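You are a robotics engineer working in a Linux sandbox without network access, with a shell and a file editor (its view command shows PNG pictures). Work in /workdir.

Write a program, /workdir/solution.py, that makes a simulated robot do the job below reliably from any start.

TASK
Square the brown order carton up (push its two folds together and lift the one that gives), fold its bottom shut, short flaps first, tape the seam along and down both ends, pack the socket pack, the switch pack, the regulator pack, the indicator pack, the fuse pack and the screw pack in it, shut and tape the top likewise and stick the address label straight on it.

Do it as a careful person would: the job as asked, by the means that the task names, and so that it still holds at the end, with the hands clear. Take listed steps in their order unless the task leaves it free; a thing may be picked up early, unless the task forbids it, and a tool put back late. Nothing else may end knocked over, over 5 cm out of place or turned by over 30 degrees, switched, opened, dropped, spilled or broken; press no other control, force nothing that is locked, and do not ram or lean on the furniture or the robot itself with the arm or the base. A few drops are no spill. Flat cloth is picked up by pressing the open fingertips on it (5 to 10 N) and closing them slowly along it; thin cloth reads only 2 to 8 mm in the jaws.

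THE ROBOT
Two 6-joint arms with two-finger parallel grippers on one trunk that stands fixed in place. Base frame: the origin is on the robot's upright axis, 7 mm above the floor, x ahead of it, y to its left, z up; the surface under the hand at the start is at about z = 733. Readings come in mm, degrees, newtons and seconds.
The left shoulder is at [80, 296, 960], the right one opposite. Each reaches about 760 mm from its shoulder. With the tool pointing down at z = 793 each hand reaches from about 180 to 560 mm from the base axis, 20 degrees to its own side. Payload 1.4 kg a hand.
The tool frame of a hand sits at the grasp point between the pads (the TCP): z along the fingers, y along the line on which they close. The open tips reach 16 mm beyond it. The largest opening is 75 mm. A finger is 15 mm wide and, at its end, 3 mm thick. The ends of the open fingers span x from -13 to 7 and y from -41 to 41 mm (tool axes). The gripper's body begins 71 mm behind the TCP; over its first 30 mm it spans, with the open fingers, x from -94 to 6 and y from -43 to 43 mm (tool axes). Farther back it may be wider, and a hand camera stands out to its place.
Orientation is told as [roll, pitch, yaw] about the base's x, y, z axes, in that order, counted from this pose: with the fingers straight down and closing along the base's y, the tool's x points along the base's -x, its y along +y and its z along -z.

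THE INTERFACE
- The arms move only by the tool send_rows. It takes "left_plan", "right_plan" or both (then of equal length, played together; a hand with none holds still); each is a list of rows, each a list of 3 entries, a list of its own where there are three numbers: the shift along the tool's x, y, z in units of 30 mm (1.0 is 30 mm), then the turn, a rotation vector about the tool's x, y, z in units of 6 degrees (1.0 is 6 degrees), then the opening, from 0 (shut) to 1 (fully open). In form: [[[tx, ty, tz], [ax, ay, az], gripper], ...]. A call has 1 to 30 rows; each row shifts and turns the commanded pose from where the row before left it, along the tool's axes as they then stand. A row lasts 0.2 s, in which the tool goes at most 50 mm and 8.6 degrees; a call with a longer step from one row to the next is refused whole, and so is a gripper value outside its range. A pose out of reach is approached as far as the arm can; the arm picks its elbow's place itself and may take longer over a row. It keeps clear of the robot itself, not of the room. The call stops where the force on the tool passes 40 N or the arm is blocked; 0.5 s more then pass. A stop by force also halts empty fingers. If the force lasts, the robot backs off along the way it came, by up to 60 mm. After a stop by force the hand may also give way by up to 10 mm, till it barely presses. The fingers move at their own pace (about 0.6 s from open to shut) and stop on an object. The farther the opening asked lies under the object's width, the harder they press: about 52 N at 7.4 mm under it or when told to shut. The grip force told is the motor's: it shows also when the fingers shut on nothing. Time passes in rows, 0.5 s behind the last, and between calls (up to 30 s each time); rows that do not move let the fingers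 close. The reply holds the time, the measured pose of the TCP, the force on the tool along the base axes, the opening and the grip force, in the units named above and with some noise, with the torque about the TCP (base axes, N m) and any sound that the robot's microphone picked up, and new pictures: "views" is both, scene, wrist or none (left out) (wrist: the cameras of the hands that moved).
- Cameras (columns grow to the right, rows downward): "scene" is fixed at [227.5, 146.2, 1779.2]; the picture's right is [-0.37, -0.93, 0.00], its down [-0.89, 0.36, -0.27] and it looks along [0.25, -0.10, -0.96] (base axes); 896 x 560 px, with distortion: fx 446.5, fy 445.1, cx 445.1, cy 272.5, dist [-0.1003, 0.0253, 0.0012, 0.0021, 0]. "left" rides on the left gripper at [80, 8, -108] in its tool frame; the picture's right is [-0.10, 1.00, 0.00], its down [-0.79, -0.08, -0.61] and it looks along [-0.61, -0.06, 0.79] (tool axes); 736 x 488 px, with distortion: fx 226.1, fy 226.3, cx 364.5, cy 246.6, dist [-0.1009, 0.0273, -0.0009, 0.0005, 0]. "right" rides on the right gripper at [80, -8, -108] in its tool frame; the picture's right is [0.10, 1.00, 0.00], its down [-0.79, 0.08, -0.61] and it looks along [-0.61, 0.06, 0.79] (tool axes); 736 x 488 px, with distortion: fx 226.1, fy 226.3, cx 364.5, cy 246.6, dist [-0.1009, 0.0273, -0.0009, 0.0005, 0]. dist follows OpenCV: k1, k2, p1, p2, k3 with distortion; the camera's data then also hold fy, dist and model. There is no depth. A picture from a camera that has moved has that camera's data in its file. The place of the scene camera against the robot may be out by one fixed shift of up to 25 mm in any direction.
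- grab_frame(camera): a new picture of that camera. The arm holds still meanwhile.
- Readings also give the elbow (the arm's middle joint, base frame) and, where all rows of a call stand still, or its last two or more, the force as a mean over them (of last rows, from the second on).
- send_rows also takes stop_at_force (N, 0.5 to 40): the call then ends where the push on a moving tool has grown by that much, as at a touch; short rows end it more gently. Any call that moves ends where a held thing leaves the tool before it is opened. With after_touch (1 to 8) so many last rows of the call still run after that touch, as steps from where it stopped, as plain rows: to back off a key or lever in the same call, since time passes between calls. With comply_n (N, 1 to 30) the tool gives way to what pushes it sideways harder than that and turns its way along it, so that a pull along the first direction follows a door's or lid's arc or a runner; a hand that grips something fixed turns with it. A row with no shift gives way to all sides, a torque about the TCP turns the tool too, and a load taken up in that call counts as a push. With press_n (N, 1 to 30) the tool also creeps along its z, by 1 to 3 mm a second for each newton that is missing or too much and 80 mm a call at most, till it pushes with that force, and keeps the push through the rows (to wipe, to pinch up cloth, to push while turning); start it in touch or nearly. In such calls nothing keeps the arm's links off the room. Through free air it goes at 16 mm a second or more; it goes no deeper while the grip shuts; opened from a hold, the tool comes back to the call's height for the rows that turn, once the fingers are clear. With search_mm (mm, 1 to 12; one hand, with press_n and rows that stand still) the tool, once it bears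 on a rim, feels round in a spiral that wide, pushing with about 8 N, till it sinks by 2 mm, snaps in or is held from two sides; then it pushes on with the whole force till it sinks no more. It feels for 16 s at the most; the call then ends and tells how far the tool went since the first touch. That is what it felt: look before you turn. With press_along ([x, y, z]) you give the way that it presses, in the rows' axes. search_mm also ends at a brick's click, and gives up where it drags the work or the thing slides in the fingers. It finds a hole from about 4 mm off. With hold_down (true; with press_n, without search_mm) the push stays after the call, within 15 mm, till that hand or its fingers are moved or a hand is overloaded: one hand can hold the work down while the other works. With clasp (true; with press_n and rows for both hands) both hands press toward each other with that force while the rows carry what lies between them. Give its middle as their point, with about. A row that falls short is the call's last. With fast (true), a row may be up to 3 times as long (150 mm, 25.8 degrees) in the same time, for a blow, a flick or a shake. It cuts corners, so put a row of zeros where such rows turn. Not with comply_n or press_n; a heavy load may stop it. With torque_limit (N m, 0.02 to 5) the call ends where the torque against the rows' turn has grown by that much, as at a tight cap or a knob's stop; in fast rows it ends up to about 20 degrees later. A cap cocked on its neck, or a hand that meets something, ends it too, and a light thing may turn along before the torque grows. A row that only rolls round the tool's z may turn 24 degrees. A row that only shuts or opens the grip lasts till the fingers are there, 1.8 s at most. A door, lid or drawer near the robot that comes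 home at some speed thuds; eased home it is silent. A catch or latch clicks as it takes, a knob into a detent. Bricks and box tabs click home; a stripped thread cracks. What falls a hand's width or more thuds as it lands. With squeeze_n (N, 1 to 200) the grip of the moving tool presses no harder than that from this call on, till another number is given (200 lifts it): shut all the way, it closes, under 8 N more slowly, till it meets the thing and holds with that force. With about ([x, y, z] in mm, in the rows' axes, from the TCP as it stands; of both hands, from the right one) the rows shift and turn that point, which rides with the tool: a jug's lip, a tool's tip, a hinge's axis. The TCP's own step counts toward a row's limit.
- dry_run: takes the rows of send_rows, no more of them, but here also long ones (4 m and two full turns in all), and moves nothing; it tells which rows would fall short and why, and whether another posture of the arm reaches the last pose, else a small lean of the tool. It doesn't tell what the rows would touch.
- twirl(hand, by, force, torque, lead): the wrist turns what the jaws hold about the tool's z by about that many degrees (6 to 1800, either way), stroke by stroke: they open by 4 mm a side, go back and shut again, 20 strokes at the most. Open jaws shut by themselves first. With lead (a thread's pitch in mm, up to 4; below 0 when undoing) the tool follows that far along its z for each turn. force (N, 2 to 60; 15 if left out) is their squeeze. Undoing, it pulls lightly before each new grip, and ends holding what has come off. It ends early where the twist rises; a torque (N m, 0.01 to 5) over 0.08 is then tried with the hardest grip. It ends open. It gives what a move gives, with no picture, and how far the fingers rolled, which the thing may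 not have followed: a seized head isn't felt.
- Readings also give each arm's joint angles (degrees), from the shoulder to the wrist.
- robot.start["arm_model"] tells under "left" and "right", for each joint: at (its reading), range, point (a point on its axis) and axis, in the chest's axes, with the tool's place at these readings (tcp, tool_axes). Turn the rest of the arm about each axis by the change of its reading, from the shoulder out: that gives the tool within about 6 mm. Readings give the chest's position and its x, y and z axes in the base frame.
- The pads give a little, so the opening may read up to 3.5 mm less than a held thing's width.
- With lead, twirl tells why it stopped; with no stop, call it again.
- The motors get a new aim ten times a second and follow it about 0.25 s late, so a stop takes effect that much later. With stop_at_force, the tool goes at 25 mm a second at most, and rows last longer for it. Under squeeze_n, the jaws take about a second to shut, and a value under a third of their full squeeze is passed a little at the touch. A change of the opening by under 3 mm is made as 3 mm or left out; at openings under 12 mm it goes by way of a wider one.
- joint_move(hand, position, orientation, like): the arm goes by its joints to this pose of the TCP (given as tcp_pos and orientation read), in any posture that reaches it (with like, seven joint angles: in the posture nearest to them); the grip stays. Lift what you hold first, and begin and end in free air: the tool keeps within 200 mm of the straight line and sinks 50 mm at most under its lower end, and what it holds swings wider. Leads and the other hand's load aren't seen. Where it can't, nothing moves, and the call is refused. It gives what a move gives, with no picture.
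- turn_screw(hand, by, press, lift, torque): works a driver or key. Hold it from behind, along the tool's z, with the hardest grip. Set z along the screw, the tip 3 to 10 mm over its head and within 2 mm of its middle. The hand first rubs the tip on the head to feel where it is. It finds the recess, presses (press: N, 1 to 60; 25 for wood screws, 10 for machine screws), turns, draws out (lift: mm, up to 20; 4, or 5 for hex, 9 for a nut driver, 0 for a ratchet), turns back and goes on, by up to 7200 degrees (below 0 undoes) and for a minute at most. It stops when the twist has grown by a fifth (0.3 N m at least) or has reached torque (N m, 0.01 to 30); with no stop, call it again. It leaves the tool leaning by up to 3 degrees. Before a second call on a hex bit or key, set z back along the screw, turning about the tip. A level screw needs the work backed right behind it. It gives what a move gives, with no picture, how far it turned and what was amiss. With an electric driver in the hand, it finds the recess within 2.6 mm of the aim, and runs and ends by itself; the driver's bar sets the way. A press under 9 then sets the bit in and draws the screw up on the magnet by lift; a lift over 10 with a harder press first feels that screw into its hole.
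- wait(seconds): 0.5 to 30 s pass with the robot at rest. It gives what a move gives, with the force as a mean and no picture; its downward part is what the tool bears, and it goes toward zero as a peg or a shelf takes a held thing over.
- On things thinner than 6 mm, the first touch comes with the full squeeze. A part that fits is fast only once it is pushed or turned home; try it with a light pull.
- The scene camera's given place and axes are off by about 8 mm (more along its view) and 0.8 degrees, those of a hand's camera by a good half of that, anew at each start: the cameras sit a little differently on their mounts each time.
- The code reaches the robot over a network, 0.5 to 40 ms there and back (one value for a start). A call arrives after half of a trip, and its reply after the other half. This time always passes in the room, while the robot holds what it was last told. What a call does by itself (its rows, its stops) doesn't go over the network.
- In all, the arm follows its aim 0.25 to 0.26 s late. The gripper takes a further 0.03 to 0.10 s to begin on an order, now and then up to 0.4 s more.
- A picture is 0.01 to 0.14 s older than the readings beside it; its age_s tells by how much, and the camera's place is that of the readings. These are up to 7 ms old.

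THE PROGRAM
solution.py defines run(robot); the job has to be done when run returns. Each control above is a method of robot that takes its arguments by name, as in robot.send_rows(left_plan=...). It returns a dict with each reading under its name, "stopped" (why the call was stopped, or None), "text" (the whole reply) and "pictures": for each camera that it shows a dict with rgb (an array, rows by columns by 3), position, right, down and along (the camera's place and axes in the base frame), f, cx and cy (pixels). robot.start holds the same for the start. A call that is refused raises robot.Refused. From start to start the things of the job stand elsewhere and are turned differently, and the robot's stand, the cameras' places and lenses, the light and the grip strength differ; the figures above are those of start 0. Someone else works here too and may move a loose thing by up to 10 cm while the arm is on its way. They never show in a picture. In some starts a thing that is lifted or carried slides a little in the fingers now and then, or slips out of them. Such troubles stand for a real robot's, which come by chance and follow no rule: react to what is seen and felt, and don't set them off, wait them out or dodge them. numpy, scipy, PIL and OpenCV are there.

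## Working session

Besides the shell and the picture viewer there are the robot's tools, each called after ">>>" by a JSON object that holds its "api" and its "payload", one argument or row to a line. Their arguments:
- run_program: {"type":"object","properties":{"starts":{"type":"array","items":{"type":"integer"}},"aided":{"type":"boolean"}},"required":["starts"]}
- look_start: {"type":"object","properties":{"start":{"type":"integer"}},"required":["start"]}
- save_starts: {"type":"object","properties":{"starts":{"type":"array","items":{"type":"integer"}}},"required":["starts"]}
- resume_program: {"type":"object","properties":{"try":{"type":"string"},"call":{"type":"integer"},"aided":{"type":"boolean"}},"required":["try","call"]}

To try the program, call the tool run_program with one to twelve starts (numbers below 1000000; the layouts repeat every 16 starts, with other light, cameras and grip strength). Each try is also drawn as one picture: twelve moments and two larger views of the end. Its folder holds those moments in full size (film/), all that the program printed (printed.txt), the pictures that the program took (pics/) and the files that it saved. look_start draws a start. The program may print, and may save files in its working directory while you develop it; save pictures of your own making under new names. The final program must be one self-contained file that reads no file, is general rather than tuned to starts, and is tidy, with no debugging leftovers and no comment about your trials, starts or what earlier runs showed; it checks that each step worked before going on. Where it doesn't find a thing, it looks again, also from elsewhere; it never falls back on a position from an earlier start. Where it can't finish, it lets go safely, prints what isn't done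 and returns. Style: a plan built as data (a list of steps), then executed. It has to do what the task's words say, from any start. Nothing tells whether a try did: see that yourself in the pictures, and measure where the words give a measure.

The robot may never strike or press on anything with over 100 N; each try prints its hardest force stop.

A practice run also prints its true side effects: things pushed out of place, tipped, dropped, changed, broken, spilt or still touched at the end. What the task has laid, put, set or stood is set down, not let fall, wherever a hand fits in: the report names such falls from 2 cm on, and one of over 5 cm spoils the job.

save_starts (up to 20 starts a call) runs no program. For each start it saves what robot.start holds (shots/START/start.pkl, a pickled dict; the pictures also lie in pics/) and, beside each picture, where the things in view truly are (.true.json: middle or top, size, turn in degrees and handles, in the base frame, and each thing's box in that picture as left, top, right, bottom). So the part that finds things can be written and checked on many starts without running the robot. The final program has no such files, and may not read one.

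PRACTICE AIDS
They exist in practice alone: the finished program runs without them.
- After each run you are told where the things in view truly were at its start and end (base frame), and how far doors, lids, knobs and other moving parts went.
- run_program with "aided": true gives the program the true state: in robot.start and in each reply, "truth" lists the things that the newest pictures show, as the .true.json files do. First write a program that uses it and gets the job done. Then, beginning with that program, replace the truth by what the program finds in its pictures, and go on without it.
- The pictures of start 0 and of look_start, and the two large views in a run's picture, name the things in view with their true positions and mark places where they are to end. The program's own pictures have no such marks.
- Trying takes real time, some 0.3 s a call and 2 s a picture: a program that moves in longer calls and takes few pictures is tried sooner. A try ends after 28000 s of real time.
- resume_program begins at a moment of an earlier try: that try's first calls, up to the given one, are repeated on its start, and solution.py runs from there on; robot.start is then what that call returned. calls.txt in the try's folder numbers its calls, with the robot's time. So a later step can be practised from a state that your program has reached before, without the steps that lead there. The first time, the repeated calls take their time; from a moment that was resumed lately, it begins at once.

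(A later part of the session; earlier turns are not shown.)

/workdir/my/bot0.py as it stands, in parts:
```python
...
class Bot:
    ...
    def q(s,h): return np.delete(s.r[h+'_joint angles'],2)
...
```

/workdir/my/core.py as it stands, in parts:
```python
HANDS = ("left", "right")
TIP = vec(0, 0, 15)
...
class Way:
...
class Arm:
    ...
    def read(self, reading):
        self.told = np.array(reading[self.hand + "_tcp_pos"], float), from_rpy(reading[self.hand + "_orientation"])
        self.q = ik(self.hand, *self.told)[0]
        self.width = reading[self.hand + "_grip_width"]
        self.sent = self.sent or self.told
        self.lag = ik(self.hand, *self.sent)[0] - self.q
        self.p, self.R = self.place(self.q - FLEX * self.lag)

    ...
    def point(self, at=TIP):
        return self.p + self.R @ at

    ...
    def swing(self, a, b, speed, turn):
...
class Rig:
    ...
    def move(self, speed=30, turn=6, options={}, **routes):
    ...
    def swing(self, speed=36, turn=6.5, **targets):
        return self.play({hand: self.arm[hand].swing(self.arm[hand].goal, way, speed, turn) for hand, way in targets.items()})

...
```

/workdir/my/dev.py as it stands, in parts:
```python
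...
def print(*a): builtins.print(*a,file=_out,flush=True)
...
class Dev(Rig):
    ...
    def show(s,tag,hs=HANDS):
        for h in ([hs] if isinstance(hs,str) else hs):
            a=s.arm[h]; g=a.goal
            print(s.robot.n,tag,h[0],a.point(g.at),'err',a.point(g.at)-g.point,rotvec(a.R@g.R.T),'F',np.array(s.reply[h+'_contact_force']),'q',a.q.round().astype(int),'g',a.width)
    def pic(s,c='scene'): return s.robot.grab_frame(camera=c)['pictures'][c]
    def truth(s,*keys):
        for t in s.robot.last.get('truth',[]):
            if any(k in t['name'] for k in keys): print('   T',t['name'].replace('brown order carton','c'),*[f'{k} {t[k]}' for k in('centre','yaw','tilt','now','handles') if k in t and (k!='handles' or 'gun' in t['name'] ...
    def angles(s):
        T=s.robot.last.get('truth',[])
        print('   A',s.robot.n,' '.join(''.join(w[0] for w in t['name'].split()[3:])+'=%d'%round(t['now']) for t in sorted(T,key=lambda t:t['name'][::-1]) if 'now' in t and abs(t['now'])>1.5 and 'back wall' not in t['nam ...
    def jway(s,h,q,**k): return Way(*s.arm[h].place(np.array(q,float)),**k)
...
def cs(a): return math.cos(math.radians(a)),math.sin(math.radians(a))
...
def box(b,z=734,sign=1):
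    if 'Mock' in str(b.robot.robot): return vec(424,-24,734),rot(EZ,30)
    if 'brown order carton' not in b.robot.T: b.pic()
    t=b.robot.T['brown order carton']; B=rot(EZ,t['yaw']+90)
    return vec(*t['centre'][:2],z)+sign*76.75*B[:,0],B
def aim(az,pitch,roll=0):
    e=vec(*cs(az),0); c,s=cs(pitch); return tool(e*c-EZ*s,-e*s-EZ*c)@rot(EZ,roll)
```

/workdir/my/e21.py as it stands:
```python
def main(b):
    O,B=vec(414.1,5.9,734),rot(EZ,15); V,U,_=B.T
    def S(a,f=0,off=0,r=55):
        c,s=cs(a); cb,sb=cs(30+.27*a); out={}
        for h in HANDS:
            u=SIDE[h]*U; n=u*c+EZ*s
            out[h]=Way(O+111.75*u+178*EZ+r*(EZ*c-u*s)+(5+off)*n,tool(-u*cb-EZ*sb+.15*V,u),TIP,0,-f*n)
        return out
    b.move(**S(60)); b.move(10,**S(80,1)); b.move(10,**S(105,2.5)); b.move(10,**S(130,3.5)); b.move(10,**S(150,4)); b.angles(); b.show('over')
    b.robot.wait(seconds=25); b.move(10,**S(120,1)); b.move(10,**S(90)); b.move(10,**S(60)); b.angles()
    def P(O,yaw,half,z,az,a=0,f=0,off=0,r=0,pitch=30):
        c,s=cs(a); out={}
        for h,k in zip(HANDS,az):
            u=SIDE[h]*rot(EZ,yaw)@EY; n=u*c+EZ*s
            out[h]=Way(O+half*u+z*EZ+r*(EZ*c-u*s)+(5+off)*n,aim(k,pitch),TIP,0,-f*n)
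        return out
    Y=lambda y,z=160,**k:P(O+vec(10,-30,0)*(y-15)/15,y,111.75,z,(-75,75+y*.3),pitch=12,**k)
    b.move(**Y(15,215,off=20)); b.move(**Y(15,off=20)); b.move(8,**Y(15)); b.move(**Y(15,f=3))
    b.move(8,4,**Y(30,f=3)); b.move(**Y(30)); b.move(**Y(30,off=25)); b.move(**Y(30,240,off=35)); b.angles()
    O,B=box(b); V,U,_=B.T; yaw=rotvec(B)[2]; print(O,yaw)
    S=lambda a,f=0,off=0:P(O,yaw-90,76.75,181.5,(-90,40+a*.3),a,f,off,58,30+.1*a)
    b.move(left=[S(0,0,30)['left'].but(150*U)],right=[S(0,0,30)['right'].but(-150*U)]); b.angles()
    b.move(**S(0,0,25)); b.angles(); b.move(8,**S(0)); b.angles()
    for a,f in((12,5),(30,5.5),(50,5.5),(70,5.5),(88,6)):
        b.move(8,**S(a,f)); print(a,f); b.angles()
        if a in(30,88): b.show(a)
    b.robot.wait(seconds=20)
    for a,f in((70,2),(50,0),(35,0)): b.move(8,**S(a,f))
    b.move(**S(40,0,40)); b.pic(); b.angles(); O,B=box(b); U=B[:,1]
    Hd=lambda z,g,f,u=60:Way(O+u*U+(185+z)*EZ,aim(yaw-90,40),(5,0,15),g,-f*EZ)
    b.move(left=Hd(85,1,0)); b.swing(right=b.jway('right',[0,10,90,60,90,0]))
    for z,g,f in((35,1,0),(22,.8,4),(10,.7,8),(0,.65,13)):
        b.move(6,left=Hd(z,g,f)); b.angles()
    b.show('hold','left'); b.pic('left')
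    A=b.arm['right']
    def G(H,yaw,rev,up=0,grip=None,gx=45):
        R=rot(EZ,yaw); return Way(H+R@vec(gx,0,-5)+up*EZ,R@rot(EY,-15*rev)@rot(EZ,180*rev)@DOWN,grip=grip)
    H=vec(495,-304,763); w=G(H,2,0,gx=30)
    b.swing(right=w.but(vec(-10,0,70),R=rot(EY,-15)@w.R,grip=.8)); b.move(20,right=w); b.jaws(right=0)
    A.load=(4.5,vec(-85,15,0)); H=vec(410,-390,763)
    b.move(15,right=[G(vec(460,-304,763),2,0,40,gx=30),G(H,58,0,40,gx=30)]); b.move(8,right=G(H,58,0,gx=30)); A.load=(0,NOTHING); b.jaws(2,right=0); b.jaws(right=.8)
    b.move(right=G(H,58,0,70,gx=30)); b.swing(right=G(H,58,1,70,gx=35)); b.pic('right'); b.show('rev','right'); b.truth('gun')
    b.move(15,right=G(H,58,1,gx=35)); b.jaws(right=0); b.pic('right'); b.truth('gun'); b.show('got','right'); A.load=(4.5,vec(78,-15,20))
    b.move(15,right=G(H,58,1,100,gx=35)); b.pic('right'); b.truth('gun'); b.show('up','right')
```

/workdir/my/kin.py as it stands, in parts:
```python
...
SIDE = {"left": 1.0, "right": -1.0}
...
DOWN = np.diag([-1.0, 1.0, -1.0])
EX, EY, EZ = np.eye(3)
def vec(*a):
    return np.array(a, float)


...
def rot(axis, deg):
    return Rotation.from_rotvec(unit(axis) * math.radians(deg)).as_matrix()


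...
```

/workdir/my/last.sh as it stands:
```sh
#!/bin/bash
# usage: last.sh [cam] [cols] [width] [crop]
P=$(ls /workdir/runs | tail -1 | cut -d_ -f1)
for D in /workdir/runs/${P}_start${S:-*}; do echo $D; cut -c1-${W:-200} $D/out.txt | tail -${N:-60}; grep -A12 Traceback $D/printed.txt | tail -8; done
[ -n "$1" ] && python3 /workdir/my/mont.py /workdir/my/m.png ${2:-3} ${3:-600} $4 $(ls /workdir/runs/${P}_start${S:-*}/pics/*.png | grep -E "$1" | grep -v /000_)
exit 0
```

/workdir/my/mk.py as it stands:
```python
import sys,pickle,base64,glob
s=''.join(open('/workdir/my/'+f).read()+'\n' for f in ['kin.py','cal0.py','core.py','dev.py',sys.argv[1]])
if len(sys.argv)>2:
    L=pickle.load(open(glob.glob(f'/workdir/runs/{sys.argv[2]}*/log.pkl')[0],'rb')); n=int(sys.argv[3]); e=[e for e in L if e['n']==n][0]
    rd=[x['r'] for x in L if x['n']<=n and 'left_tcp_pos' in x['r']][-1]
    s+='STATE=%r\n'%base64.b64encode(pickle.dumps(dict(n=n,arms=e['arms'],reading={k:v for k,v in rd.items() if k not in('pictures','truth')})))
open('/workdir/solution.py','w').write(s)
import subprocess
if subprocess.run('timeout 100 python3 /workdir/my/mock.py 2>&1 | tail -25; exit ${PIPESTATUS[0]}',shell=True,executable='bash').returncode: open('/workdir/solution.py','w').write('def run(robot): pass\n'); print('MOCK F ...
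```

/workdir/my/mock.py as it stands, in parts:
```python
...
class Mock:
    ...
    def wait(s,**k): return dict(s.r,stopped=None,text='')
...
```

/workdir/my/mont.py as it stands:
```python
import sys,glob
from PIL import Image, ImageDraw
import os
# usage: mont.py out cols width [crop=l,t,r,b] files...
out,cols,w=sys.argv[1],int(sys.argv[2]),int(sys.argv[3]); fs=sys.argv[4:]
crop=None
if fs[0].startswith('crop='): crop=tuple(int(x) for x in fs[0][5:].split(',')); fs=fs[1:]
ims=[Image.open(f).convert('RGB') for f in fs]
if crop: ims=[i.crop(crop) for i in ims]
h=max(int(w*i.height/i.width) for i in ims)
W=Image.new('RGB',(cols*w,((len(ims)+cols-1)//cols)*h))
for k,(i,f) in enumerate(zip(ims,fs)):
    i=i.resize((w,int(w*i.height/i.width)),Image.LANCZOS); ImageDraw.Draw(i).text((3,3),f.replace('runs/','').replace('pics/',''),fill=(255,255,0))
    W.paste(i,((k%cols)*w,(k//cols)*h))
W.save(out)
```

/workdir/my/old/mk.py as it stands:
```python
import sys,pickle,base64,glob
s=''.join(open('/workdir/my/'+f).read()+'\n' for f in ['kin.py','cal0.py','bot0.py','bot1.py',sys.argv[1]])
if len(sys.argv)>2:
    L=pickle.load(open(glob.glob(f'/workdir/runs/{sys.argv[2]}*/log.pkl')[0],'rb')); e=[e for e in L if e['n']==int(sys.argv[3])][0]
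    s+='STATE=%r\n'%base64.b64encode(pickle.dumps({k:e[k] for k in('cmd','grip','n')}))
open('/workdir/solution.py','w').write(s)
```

```bash
cd /workdir/my; ./last.sh 'left|right|1.._scene' 3 600
```

```text
/workdir/runs/043_start10
   A 83 lw=87 rw=87 lbf=162 rbf=158 [([340.0, -14.0, 863.0], -76.0, 90)]
83 over l [388.5  85.8 864.8] err [-4.9  2.7 -2.1] [0.7 1.3 0. ] F [-1.2 -1.8  1.1] q [ 35  18 107  35  85 -40] g 0.0
83 over r [436.1 -80.2 863.1] err [ 1.3 -8.9 -3.8] [-1.5 -0.1 -1. ] F [0.1 2.2 0.9] q [ 29  32  87  52  74 -78] g 0.0
   A 87 lw=87 rw=87 lbf=104 rbf=105 [([340.0, -14.0, 863.0], -76.0, 90)]
   A 95 lw=87 rw=87 lbf=102 rbf=102 [([357.0, -56.0, 863.0], -61.0, 90)]
[424.1 -18.8 734. ] 29.000000000000004
   A 96 lw=87 rw=87 lbf=102 rbf=102 [([357.0, -56.0, 863.0], -61.0, 90)]
   A 97 lw=87 rw=87 lbf=102 rbf=102 [([357.0, -56.0, 863.0], -61.0, 90)]
   A 98 lw=87 rw=87 lbf=102 rbf=102 [([357.0, -56.0, 863.0], -61.0, 90)]
12 5
   A 99 lw=87 rw=87 bbf=12 lbf=101 rbf=100 fbf=14 [([357.0, -56.0, 863.0], -61.0, 90)]
30 5.5
   A 100 lw=87 rw=87 bbf=17 lbf=101 rbf=100 fbf=28 [([357.0, -56.0, 863.0], -61.0, 90)]
100 30 l [481.5  13.4 967.7] err [11.8  7.  -0.5] [ 0.7 -1.3  1.6] F [7.8 3.2 3.1] q [ 22  30  79  39  40 -52] g 0.0
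100 30 r [373.5 -45.  962. ] err [-5.1 -1.  -6.2] [-0.6  1.   0.2] F [-6.6 -3.5  2.3] q [ 33  -4 127   5  76 -12] g 0.0
50 5.5
   A 101 lw=87 rw=87 bbf=24 lbf=101 rbf=100 fbf=49 [([357.0, -56.0, 863.0], -61.0, 90)]
70 5.5
   A 102 lw=87 rw=87 bbf=24 lbf=101 rbf=100 fbf=83 [([354.0, -58.0, 863.0], -61.0, 90)]
88 6
   A 103 lw=87 rw=87 bbf=10 lbf=99 rbf=98 fbf=83 [([302.0, -91.0, 863.0], -59.0, 90)]
103 88 l [431.7   3.6 893.2] err [ -9.   13.2 -29.3] [4.6 3.8 1.5] F [0.8 0.7 1.4] q [ 28  30  91  34  49 -49] g 0.0
103 88 r [399.6 -35.7 905.7] err [ -7.9  -7.8 -16.8] [-2.4  2.8 -0.7] F [-1.8  0.8  3.3] q [ 28  14 114  15  61 -29] g 0.0
   A 109 lw=87 rw=87 bbf=9 lbf=99 rbf=97 fbf=47 ftf=2 [([302.0, -92.0, 863.0], -59.0, 90)]
   A 112 rw=87 bbf=10 lbf=98 rbf=96 fbf=46 [([263.0, -150.0, 856.0], -25.0, 74)]
   A 113 lw=90 bbf=9 lbf=98 rbf=96 fbf=46 [([264.0, -159.0, 860.0], -23.0, 87)]
   A 114 lw=90 bbf=10 lbf=98 rbf=96 fbf=46 [([264.0, -159.0, 860.0], -23.0, 87)]
   A 115 lw=90 bbf=10 lbf=98 rbf=96 [([264.0, -160.0, 860.0], -23.0, 87)]
115 hold l [285.8  52.3 848.5] err [-51.1  53.3 -70.5] [14.1 13.3  1.4] F [ 0.   0.5 -0.4] q [ 44   3 132  14  79 -10] g 48.6
126 rev r [ 426.9 -359.5  825. ] err [-1.7  0.9 -3. ] [-0.1  0.3  0.1] F [ 2.9 -1.2 -0.6] q [-21  30 108  43  75  98] g 59.8
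   T red tape gun centre [443.0, -298.0, 763.0] yaw 58.0 tilt 0 handles [[408.0, -387.0, 763.0]]
   T red tape gun centre [444.0, -299.0, 764.0] yaw 59.0 tilt 0 handles [[410.0, -388.0, 764.0]]
129 got r [ 427.  -359.8  756.4] err [-1.5  0.5 -1.6] [ 0.1 -0.1  0.1] F [ 0.6 -0.4  1.2] q [-21  40 111  30  75  98] g 21.8
   T red tape gun centre [443.0, -297.0, 864.0] yaw 58.0 tilt 1 handles [[409.0, -386.0, 864.0]]
131 up r [ 427.8 -359.4  856.7] err [-0.7  1.  -1.3] [0.4 0.3 0. ] F [ 0.9 -0.1 -4.7] q [-21  27 105  50  74  98] g 21.8
```

View /workdir/my/m.png

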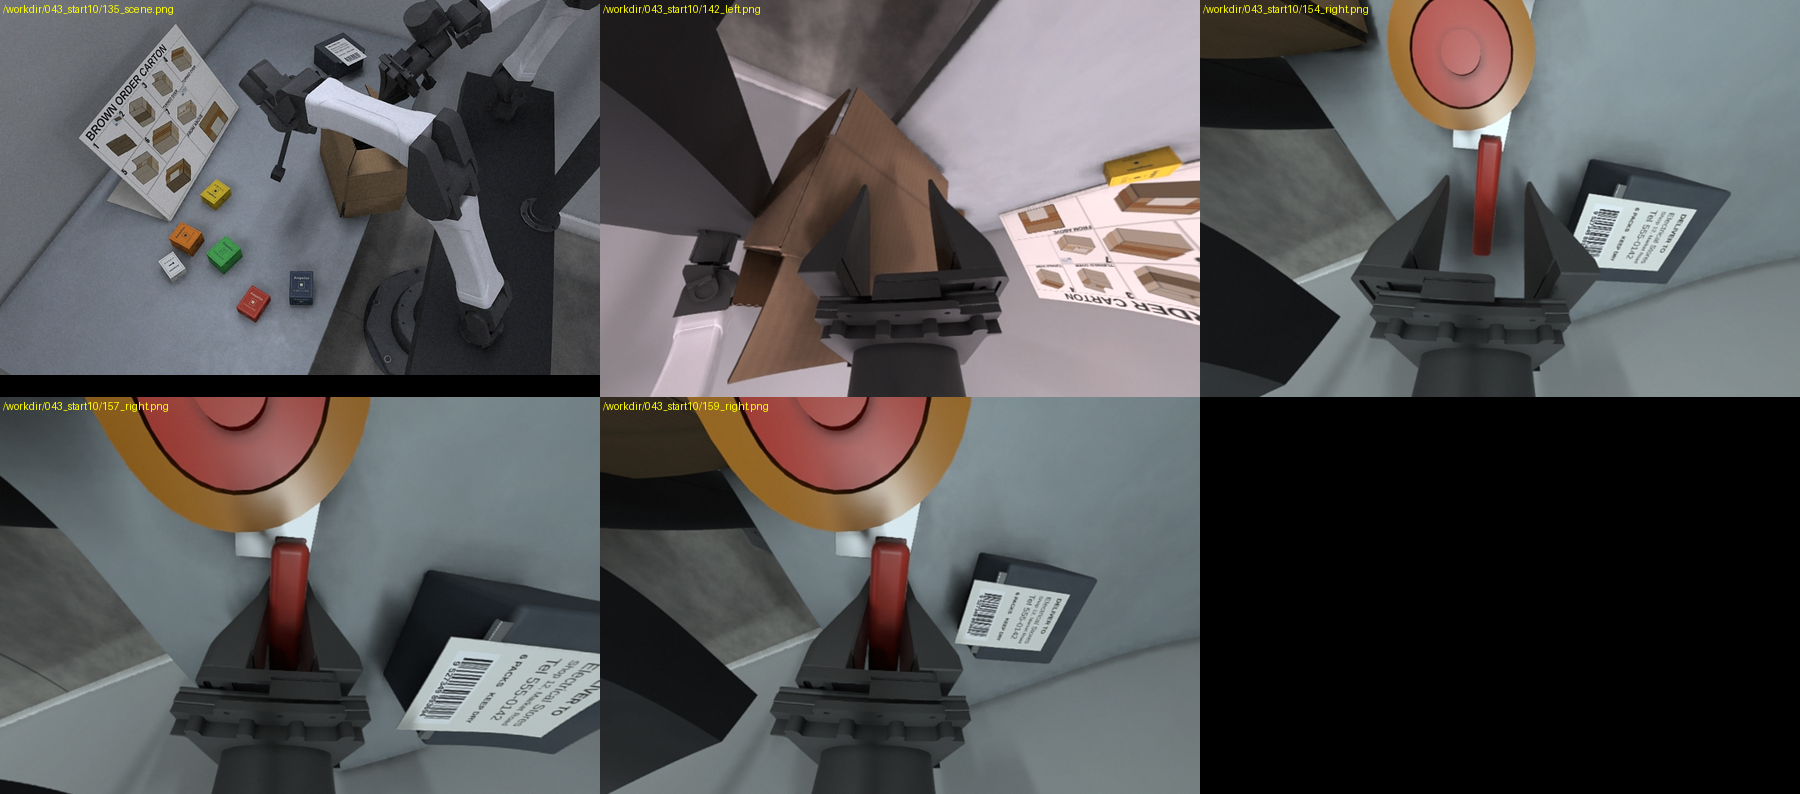

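```bash
cd /workdir/my; python3 - <<'E'
s=open('e21.py').read()
i=s.index("    Hd=lambda")
head='''def main(b):
    O,B=vec(424.1,-18.8,734),rot(EZ,29); V,U,_=B.T; yaw=29
    def W(h,a,f=0,off=0,r=60):
        c,s=cs(a); v=SIDE[h]*V; n=v*c+EZ*s
        return Way(O+76.75*v+181.5*EZ+r*(EZ*c-v*s)+(5+off)*n,aim(-90 if h=='left' else 40+a*.3,30+.1*a),TIP,0,-f*n)
    def got(h):
        d=b.arm[h].point()-O-181.5*EZ; return math.degrees(math.atan2(76.75-SIDE[h]*d@V,d[2]))+4.8
    f=dict(left=5,right=5); a=10
    for i in range(16):
        b.move(5,**{h:W(h,a,f[h]) for h in HANDS}); lag={h:a-got(h) for h in HANDS}; print(a,vec(*f.values()),vec(*lag.values())); b.angles()
        if a>=88: break
        f={h:min(12,max(2,f[h]+.2*lag[h])) for h in HANDS}
        if max(lag.values())<7: a=min(88,a+10)
    for k in(8,12): b.move(5,**{h:W(h,90,k) for h in HANDS}); b.angles()
    b.show('shut'); b.pic('left')
    b.robot.wait(seconds=20)
    for a,f in((90,4),(70,1),(50,0),(35,0)): b.move(8,**{h:W(h,a,f) for h in HANDS})
    b.move(**{h:W(h,40,0,40) for h in HANDS}); b.pic(); b.angles(); O,B=box(b); U=B[:,1]
'''
t=s[i:].replace("b.move(left=Hd(85,1,0)); b.swing(right=b.jway('right',[0,10,90,60,90,0]))","b.swing(right=b.jway('right',[0,10,90,60,90,0])); b.move(left=Hd(85,1,0))").replace("b.pic('right'); b.show('rev','right'); b.truth('gun')","").replace("b.pic('right'); b.truth('gun'); b.show('got','right');","")
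open('e22.py','w').write(head+t)
E
python3 mk.py e22.py 043 98
```

```text
(no output)
```

>>> {"api": "resume_program", "payload": {
  "try": "043_start10",
  "call": 98,
  "aided": true
}}

```text
start 10: the program ran to its end; ended at 250 s after 41 calls; force stops 0; side effects: do carton back bottom is still touched; do carton front bottom is still touched; do gun is still touched; picture: runs/044_start10/film.png
truly, at the start (base frame, mm): brown order carton middle [489.0, 69.0, 736.0], turned -88.0 degrees; socket pack middle [602.0, 272.0, 756.0], turned 158.0 degrees; brown order carton inside top [442.0, 67.0, 813.0], turned -88.0 degrees; switch pack middle [410.0, 289.0, 756.0], turned -162.0 degrees; regulator pack middle [705.0, 265.0, 755.0], turned -99.0 degrees; indicator pack middle [496.0, 355.0, 748.0], turned 168.0 degrees; fuse pack middle [696.0, 123.0, 750.0], turned -18.0 degrees; screw pack middle [704.0, 338.0, 749.0], turned 59.0 degrees; address label middle [525.0, -463.0, 810.0], turned -125.0 degrees; brown order carton back bottom flap middle [404.0, -84.0, 745.0], turned to 0.0 degrees (shut 90.0, open 0.0); brown order carton front bottom flap middle [397.0, 65.0, 736.0], turned to 0.0 degrees (shut 90.0, open 0.0); brown order carton right bottom flap middle [409.0, -119.0, 739.0], turned to -0.0 degrees (shut 90.0, open 0.0); brown order carton left bottom flap middle [400.0, 101.0, 743.0], turned to 0.0 degrees (shut 90.0, open 0.0); brown order carton back wall middle [495.0, -81.0, 745.0], turned to 178.0 degrees (shut 90.0, open 0.0); brown order carton left wall middle [487.0, 104.0, 743.0], turned to 2.0 degrees (shut 90.0, open 0.0); brown order carton back top flap middle [586.0, -77.0, 745.0], turned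 to 0.0 degrees (shut 90.0, open 0.0)
truly, at the end (base frame, mm): brown order carton middle [357.0, -56.0, 863.0], turned -61.0 degrees; socket pack middle [602.0, 272.0, 756.0], turned 158.0 degrees; switch pack middle [410.0, 289.0, 756.0], turned -162.0 degrees; regulator pack middle [705.0, 265.0, 755.0], turned -99.0 degrees; indicator pack middle [496.0, 355.0, 748.0], turned 168.0 degrees; fuse pack middle [696.0, 123.0, 750.0], turned -18.0 degrees; screw pack middle [704.0, 338.0, 749.0], turned 59.0 degrees; address label middle [525.0, -463.0, 810.0], turned -125.0 degrees; brown order carton left bottom flap middle [388.0, 42.0, 907.0], turned to 99.3 degrees (shut 90.0, open 0.0); brown order carton front bottom flap middle [390.0, -37.0, 916.0], turned to 90.5 degrees (shut 90.0, open 0.0); brown order carton left wall middle [371.0, 76.0, 863.0], turned to 87.4 degrees (shut 90.0, open 0.0); brown order carton back bottom flap middle [461.0, -6.0, 916.0], turned to 90.5 degrees (shut 90.0, open 0.0); red tape gun middle [443.0, -299.0, 864.0], turned 58.0 degrees; brown order carton back wall middle [494.0, 13.0, 863.0], turned to 92.6 degrees (shut 90.0, open 0.0); brown order carton right bottom flap middle [463.0, -86.0, 907.0], turned to 98.9 degrees (shut 90.0, open 0.0); brown order carton left top flap middle [371.0, 76.0, 776.0], turned to -0.0 degrees (shut 90.0, open 0.0)
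truly, parts that move: brown order carton back bottom flap turns from 90 (shut) to 0 (open) degrees: 0 at the start, 0 to 90.6 on the way, 90.5 at the end; brown order carton front bottom flap turns from 90 (shut) to 0 (open) degrees: 0 at the start, 0 to 90.6 on the way, 90.5 at the end; brown order carton right bottom flap turns from 90 (shut) to 0 (open) degrees: -0 at the start, -0 to 157.6 on the way, 98.9 at the end; brown order carton left bottom flap turns from 90 (shut) to 0 (open) degrees: 0 at the start, 0 to 162.3 on the way, 99.3 at the end; brown order carton back wall turns from 90 (shut) to 0 (open) degrees: 178 at the start, 92.6 to 178 on the way, 92.6 at the end; brown order carton left wall turns from 90 (shut) to 0 (open) degrees: 2 at the start, 2 to 87.4 on the way, 87.4 at the end; brown order carton back top flap turns from 90 (shut) to 0 (open) degrees: 0 at the start, 0 to 0 on the way, 0 at the end; brown order carton right wall turns from 90 (shut) to 0 (open) degrees: 87.4 at the start, 87.3 to 87.4 on the way, 87.4 at the end
```

```bash
cd /workdir/my; ./last.sh 'left|right|1.._scene' 2 700
```

```text
/workdir/runs/044_start10
10 [5. 5.] [-2.1 -1.2]
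   A 99 lw=87 rw=87 bbf=11 lbf=100 rbf=99 fbf=13 [([356.0, -57.0, 863.0], -61.0, 90)]
20 [4.6 4.8] [7.2 1.8]
   A 100 lw=87 rw=87 bbf=13 lbf=100 rbf=99 fbf=19 [([357.0, -56.0, 863.0], -61.0, 90)]
20 [6.  5.1] [4.4 1.1]
   A 101 lw=87 rw=87 bbf=15 lbf=100 rbf=99 fbf=20 [([356.0, -56.0, 863.0], -61.0, 90)]
30 [6.9 5.3] [8.1 1.7]
   A 102 lw=87 rw=87 bbf=19 lbf=100 rbf=99 fbf=30 [([355.0, -57.0, 863.0], -61.0, 90)]
30 [8.5 5.7] [4.  1.9]
   A 103 lw=87 rw=87 bbf=22 lbf=100 rbf=99 fbf=32 [([354.0, -58.0, 863.0], -61.0, 90)]
40 [9.3 6. ] [-5.2  1.9]
   A 104 lw=87 rw=87 bbf=46 lbf=100 rbf=99 fbf=42 [([354.0, -58.0, 863.0], -61.0, 90)]
50 [8.3 6.4] [-6.5 -1.2]
   A 105 lw=87 rw=87 bbf=60 lbf=100 rbf=99 fbf=56 [([354.0, -58.0, 863.0], -61.0, 90)]
60 [7.  6.2] [-1.8 -2.5]
   A 106 lw=87 rw=87 bbf=66 lbf=100 rbf=99 fbf=68 [([355.0, -57.0, 863.0], -61.0, 90)]
70 [6.6 5.7] [-8.2 -0.7]
   A 107 lw=87 rw=87 bbf=83 lbf=100 rbf=99 fbf=74 [([360.0, -55.0, 863.0], -61.0, 90)]
80 [5.  5.6] [-6.6 -1.7]
   A 108 lw=87 rw=87 bbf=90 lbf=100 rbf=99 fbf=86 [([359.0, -55.0, 863.0], -61.0, 90)]
88 [3.7 5.2] [2.1 2.1]
   A 109 lw=87 rw=87 bbf=90 lbf=99 rbf=99 fbf=90 [([358.0, -56.0, 863.0], -61.0, 90)]
   A 110 lw=87 rw=87 bbf=90 lbf=99 rbf=99 fbf=90 [([358.0, -56.0, 863.0], -61.0, 90)]
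   A 111 lw=87 rw=87 bbf=91 lbf=99 rbf=99 fbf=91 [([358.0, -56.0, 863.0], -61.0, 90)]
111 shut l [438.  -15.7 925. ] err [-0.8 -5.   4.5] [-1.2 -0.1 -0.5] F [ 0.3  2.3 14.5] q [ 28  28  90  31  47 -49] g 0.0
111 shut r [415.4 -24.4 925.2] err [6.  2.5 4.7] [ 0.3 -1.7  0.3] F [ 0.3 -1.2 12.6] q [ 28  14 113  13  60 -30] g 0.0
   A 119 lw=87 rw=87 bbf=53 lbf=99 rbf=99 fbf=53 [([357.0, -56.0, 863.0], -61.0, 90)]
   A 122 lw=87 bbf=53 lbf=99 rbf=99 fbf=53 [([357.0, -56.0, 863.0], -61.0, 90)]
   A 123 lw=87 bbf=69 lbf=99 rbf=99 fbf=69 [([357.0, -56.0, 863.0], -61.0, 90)]
   A 124 lw=87 bbf=88 lbf=99 rbf=99 fbf=87 [([357.0, -56.0, 863.0], -61.0, 90)]
   A 125 lw=87 bbf=90 lbf=99 rbf=99 fbf=90 [([357.0, -56.0, 863.0], -61.0, 90)]
125 hold l [396.   31.8 921.5] err [ 0.9 -1.9  2.5] [-0.6 -0.1  0.3] F [-0.6  1.2 15.1] q [ 32   5 122   6  69 -18] g 48.8
   T red tape gun centre [443.0, -299.0, 864.0] yaw 58.0 tilt 1 handles [[409.0, -388.0, 864.0]]
139 up r [ 428.4 -359.   856.1] err [-0.1  1.3 -1.9] [ 0.4  0.5 -0. ] F [-2.   0.6 -4.8] q [-21  27 105  50  74  99] g 21.8
```

View /workdir/my/m.png

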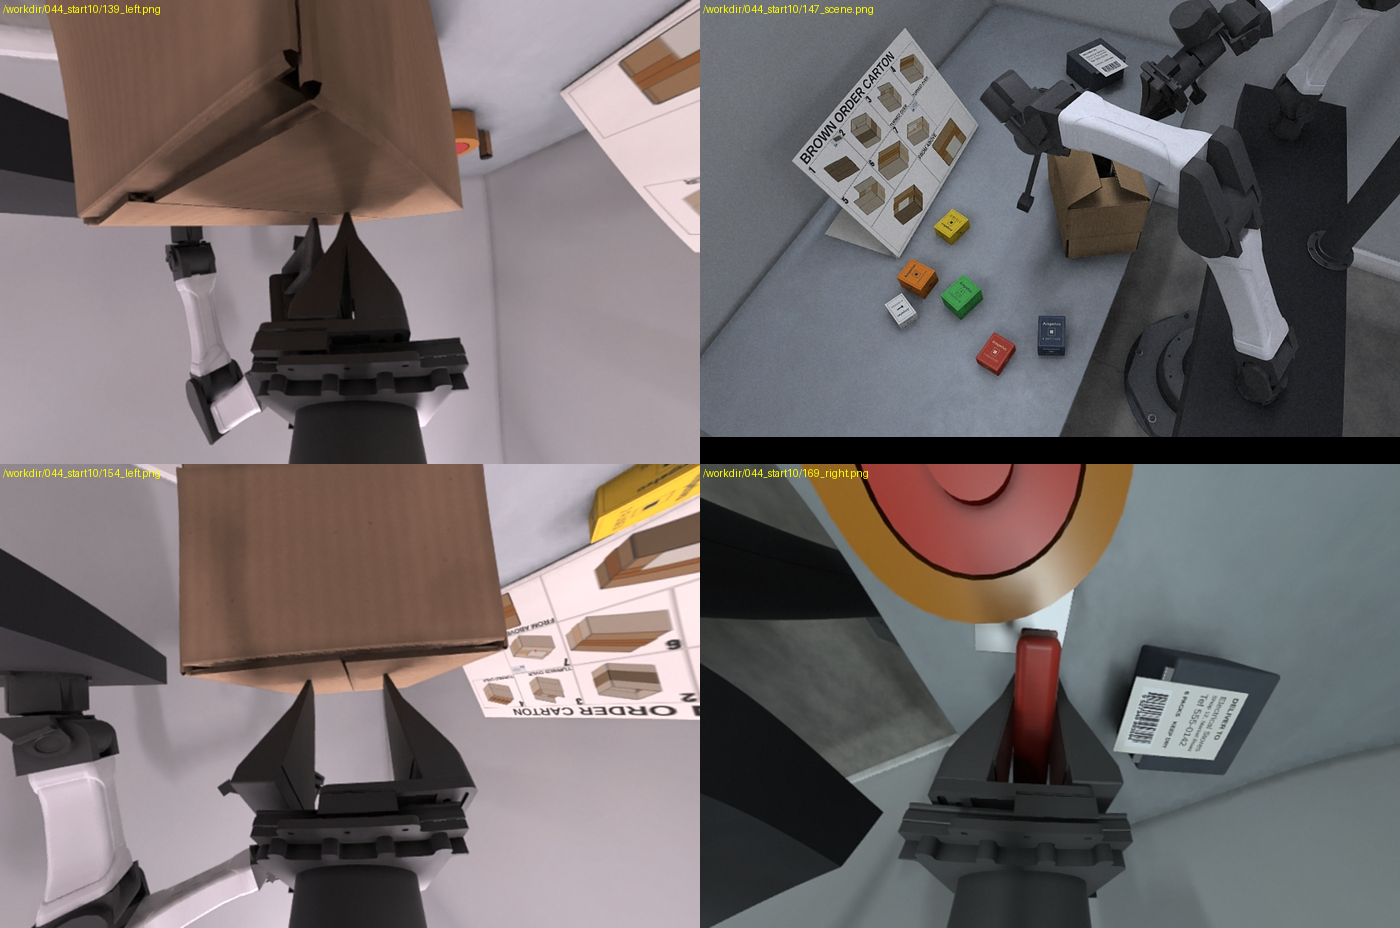

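```bash
cd /workdir/my; cat > tp.py <<'E'
O,B=vec(425.5,-21.5,734),rot(EZ,29); V,U,_=B.T
Rg=rot(EY,-15)@rot(EZ,180)@DOWN; AT=Rg.T@vec(234-35,-31,8)
def GW(u,z,tau,fu=0,fz=0):
    X=-EZ*cs(tau)[0]-U*cs(tau)[1]; N=np.cross(EZ,U)
    return Way(O+u*U+(185+z)*EZ,np.column_stack([X,np.cross(N,X),N])@Rg,AT,None,fu*U+fz*EZ)
def rep(b,tag=''):
    a=b.arm['right']; print(b.robot.n,tag,'roller',B.T@(a.point(AT)-O)-185*EZ,'aim',B.T@(a.goal.point-O)-185*EZ,'F',B.T@b.reply['right_contact_force'],'FL',B.T@b.reply['left_contact_force'],a.q.round().astype(int)); b.angles()
E
cat tp.py - > e23.py <<'E'
def main(b):
    b.swing(25,4,right=GW(-175,-20,-12)); rep(b); b.pic('right'); b.pic(); b.truth('gun','tape')
    b.move(8,right=GW(-135,-50,-12)); rep(b)
    b.move(3,right=GW(-126.5,-50,-12,1)); rep(b); b.pic('right')
    b.move(3,right=GW(-126.5,-50,-12,3)); rep(b); b.pic('right')
    for w in((-126.5,-25,-12,3,1),(-126.5,0,-10,3,1),(-122.7,9,0,2,-1),(-113,13,10,1,-4),(-80,13,20,1,-5),(-50,13,20,1,-5)):
        b.move(5,3,right=GW(*w)); rep(b); b.pic('right')
    b.pic('left'); b.pic(); b.truth('gun','tape')
E
python3 mk.py e23.py 044 139
```

```text
(no output)
```

>>> {"api": "resume_program", "payload": {
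  "try": "044_start10",
  "call": 139,
  "aided": true
}}

```text
start 10: the program ran to its end; ended at 273 s after 23 calls; force stops 0; side effects: do carton back bottom is still touched; do carton front bottom is still touched; picture: runs/045_start10/film.png
truly, at the start (base frame, mm): brown order carton middle [489.0, 69.0, 736.0], turned -88.0 degrees; socket pack middle [602.0, 272.0, 756.0], turned 158.0 degrees; brown order carton inside top [442.0, 67.0, 813.0], turned -88.0 degrees; switch pack middle [410.0, 289.0, 756.0], turned -162.0 degrees; regulator pack middle [705.0, 265.0, 755.0], turned -99.0 degrees; indicator pack middle [496.0, 355.0, 748.0], turned 168.0 degrees; fuse pack middle [696.0, 123.0, 750.0], turned -18.0 degrees; screw pack middle [704.0, 338.0, 749.0], turned 59.0 degrees; address label middle [525.0, -463.0, 810.0], turned -125.0 degrees; brown order carton back bottom flap middle [404.0, -84.0, 745.0], turned to 0.0 degrees (shut 90.0, open 0.0); brown order carton front bottom flap middle [397.0, 65.0, 736.0], turned to 0.0 degrees (shut 90.0, open 0.0); brown order carton right bottom flap middle [409.0, -119.0, 739.0], turned to -0.0 degrees (shut 90.0, open 0.0); brown order carton left bottom flap middle [400.0, 101.0, 743.0], turned to 0.0 degrees (shut 90.0, open 0.0); brown order carton back wall middle [495.0, -81.0, 745.0], turned to 178.0 degrees (shut 90.0, open 0.0); brown order carton left wall middle [487.0, 104.0, 743.0], turned to 2.0 degrees (shut 90.0, open 0.0); brown order carton back top flap middle [586.0, -77.0, 745.0], turned to 0.0 degrees (shut 90.0, open 0.0)
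truly, at the end (base frame, mm): brown order carton middle [357.0, -56.0, 863.0], turned -61.0 degrees; socket pack middle [602.0, 272.0, 756.0], turned 158.0 degrees; brown order carton inside top [424.0, -19.0, 911.0], turned -61.0 degrees; switch pack middle [410.0, 289.0, 756.0], turned -162.0 degrees; regulator pack middle [705.0, 265.0, 755.0], turned -99.0 degrees; indicator pack middle [496.0, 355.0, 748.0], turned 168.0 degrees; fuse pack middle [696.0, 123.0, 750.0], turned -18.0 degrees; screw pack middle [704.0, 338.0, 749.0], turned 59.0 degrees; address label middle [525.0, -463.0, 810.0], turned -125.0 degrees; brown order carton left bottom flap middle [388.0, 42.0, 907.0], turned to 99.2 degrees (shut 90.0, open 0.0); brown order carton back bottom flap middle [463.0, -5.0, 929.0], turned to 71.1 degrees (shut 90.0, open 0.0); brown order carton front bottom flap middle [389.0, -38.0, 926.0], turned to 76.0 degrees (shut 90.0, open 0.0); brown order carton left wall middle [371.0, 76.0, 863.0], turned to 87.4 degrees (shut 90.0, open 0.0); brown order carton back wall middle [494.0, 13.0, 863.0], turned to 92.6 degrees (shut 90.0, open 0.0); brown order carton right bottom flap middle [463.0, -86.0, 907.0], turned to 98.8 degrees (shut 90.0, open 0.0); brown order carton left top flap middle [371.0, 76.0, 776.0], turned to -0.0 degrees (shut 90.0, open 0.0)
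truly, parts that move: brown order carton back bottom flap turns from 90 (shut) to 0 (open) degrees: 0 at the start, 0 to 90.6 on the way, 71.1 at the end; brown order carton front bottom flap turns from 90 (shut) to 0 (open) degrees: 0 at the start, 0 to 90.6 on the way, 76 at the end; brown order carton right bottom flap turns from 90 (shut) to 0 (open) degrees: -0 at the start, -0 to 101.6 on the way, 98.8 at the end; brown order carton left bottom flap turns from 90 (shut) to 0 (open) degrees: 0 at the start, 0 to 101.6 on the way, 99.2 at the end; brown order carton back wall turns from 90 (shut) to 0 (open) degrees: 178 at the start, 92.6 to 178 on the way, 92.6 at the end; brown order carton left wall turns from 90 (shut) to 0 (open) degrees: 2 at the start, 2 to 87.4 on the way, 87.4 at the end; brown order carton back top flap turns from 90 (shut) to 0 (open) degrees: 0 at the start, -0.6 to 2.8 on the way, 1.9 at the end; brown order carton right wall turns from 90 (shut) to 0 (open) degrees: 87.4 at the start, 87.4 to 87.4 on the way, 87.4 at the end
```

```bash
cd /workdir/my; ./last.sh '1[7-9]._' 3 640
```

```text
/workdir/runs/045_start10
141  roller [ 130.5 -132.8  -26.1] aim [  -0. -175.  -20.] F [-0.8 -0.5 -1. ] FL [-1.4 -0.6  2.3] [16 24 83 -2 77 -7]
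   A 141 lw=87 rw=87 bbf=71 lbf=99 rbf=99 fbf=76 [([357.0, -56.0, 863.0], -61.0, 90)]
144  roller [135.6 -99.2 -55.1] aim [  -0. -135.  -50.] F [ 0.3 -0.6  1. ] FL [-0.3 -1.   2.9] [ 20  24  92 -12  81  -5]
   A 144 lw=87 bbf=71 lbf=99 rbf=99 fbf=76 btf=2 [([357.0, -56.0, 863.0], -61.0, 90)]
145  roller [132.9 -78.  -59.4] aim [  -0.  -126.5  -50. ] F [-1.  -1.2  0.3] FL [ 0.9 -0.8  3. ] [ 21  24  93 -12  81  -3]
   A 145 lw=87 bbf=71 lbf=99 rbf=99 fbf=76 btf=2 [([357.0, -56.0, 863.0], -61.0, 90)]
147  roller [126.2 -50.3 -60.4] aim [  -0.  -126.5  -50. ] F [0.4 0.  0.3] FL [-0.1  0.3  3.3] [ 22  24  93 -11  79   1]
   A 147 lw=87 bbf=71 lbf=99 rbf=99 fbf=76 btf=2 [([357.0, -56.0, 863.0], -61.0, 90)]
149  roller [127.3 -40.8 -39.2] aim [  -0.  -126.5  -25. ] F [-1.1 -0.5 -0.9] FL [0.3 0.1 2.9] [23 23 88 -5 79  1]
   A 149 lw=87 bbf=71 lbf=99 rbf=99 fbf=76 btf=2 [([357.0, -56.0, 863.0], -61.0, 90)]
151  roller [129.6 -31.9 -11.6] aim [  -0.  -126.5    0. ] F [-0.3 -0.1 -1.3] FL [-0.9 -0.1  3. ] [25 22 83  0 81  0]
   A 151 lw=87 bbf=71 lbf=99 rbf=99 fbf=76 btf=2 [([357.0, -56.0, 863.0], -61.0, 90)]
153  roller [128.8 -45.1  -9.9] aim [   0.  -122.7    9. ] F [-1.3 -0.4 -1.8] FL [-0.  -0.7  3.2] [ 31  22  82   2  92 -10]
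   A 153 lw=87 bbf=71 lbf=99 rbf=99 fbf=76 btf=2 [([357.0, -56.0, 863.0], -61.0, 90)]
155  roller [108.1 -47.3 -27.9] aim [  -0. -113.   13.] F [-2.8 -1.  -0.6] FL [-0.3  0.3  2.6] [ 38  23  82   4 103 -17]
   A 155 lw=87 bbf=71 lbf=99 rbf=99 fbf=76 btf=2 [([357.0, -56.0, 863.0], -61.0, 90)]
  >> 157 ['right hand out of reach, approached as far as the arm can: row 12 (row 12: the arm would meet the other arm; short by 5.0 mm and 1.0 degrees)']
157  roller [103.  -28.6 -44. ] aim [ -0. -80.  13.] F [-3.4 -2.8 -0.7] FL [-0.5  0.8  2.4] [ 45  27  81   3 112 -22]
   A 157 lw=87 bbf=71 lbf=99 rbf=99 fbf=76 btf=2 [([357.0, -56.0, 863.0], -61.0, 90)]
  >> 159 ['right hand out of reach, approached as far as the arm can: row 1 (row 1: the arm would meet the other arm; short by 5.0 mm and 1.0 degrees)']
159  roller [103.8 -29.9 -43.6] aim [  0. -50.  13.] F [-2.3 -2.5 -0.2] FL [-0.1  0.2  2.6] [ 45  27  81   3 112 -22]
   A 159 lw=87 bbf=71 lbf=99 rbf=99 fbf=76 btf=2 [([357.0, -56.0, 863.0], -61.0, 90)]
```

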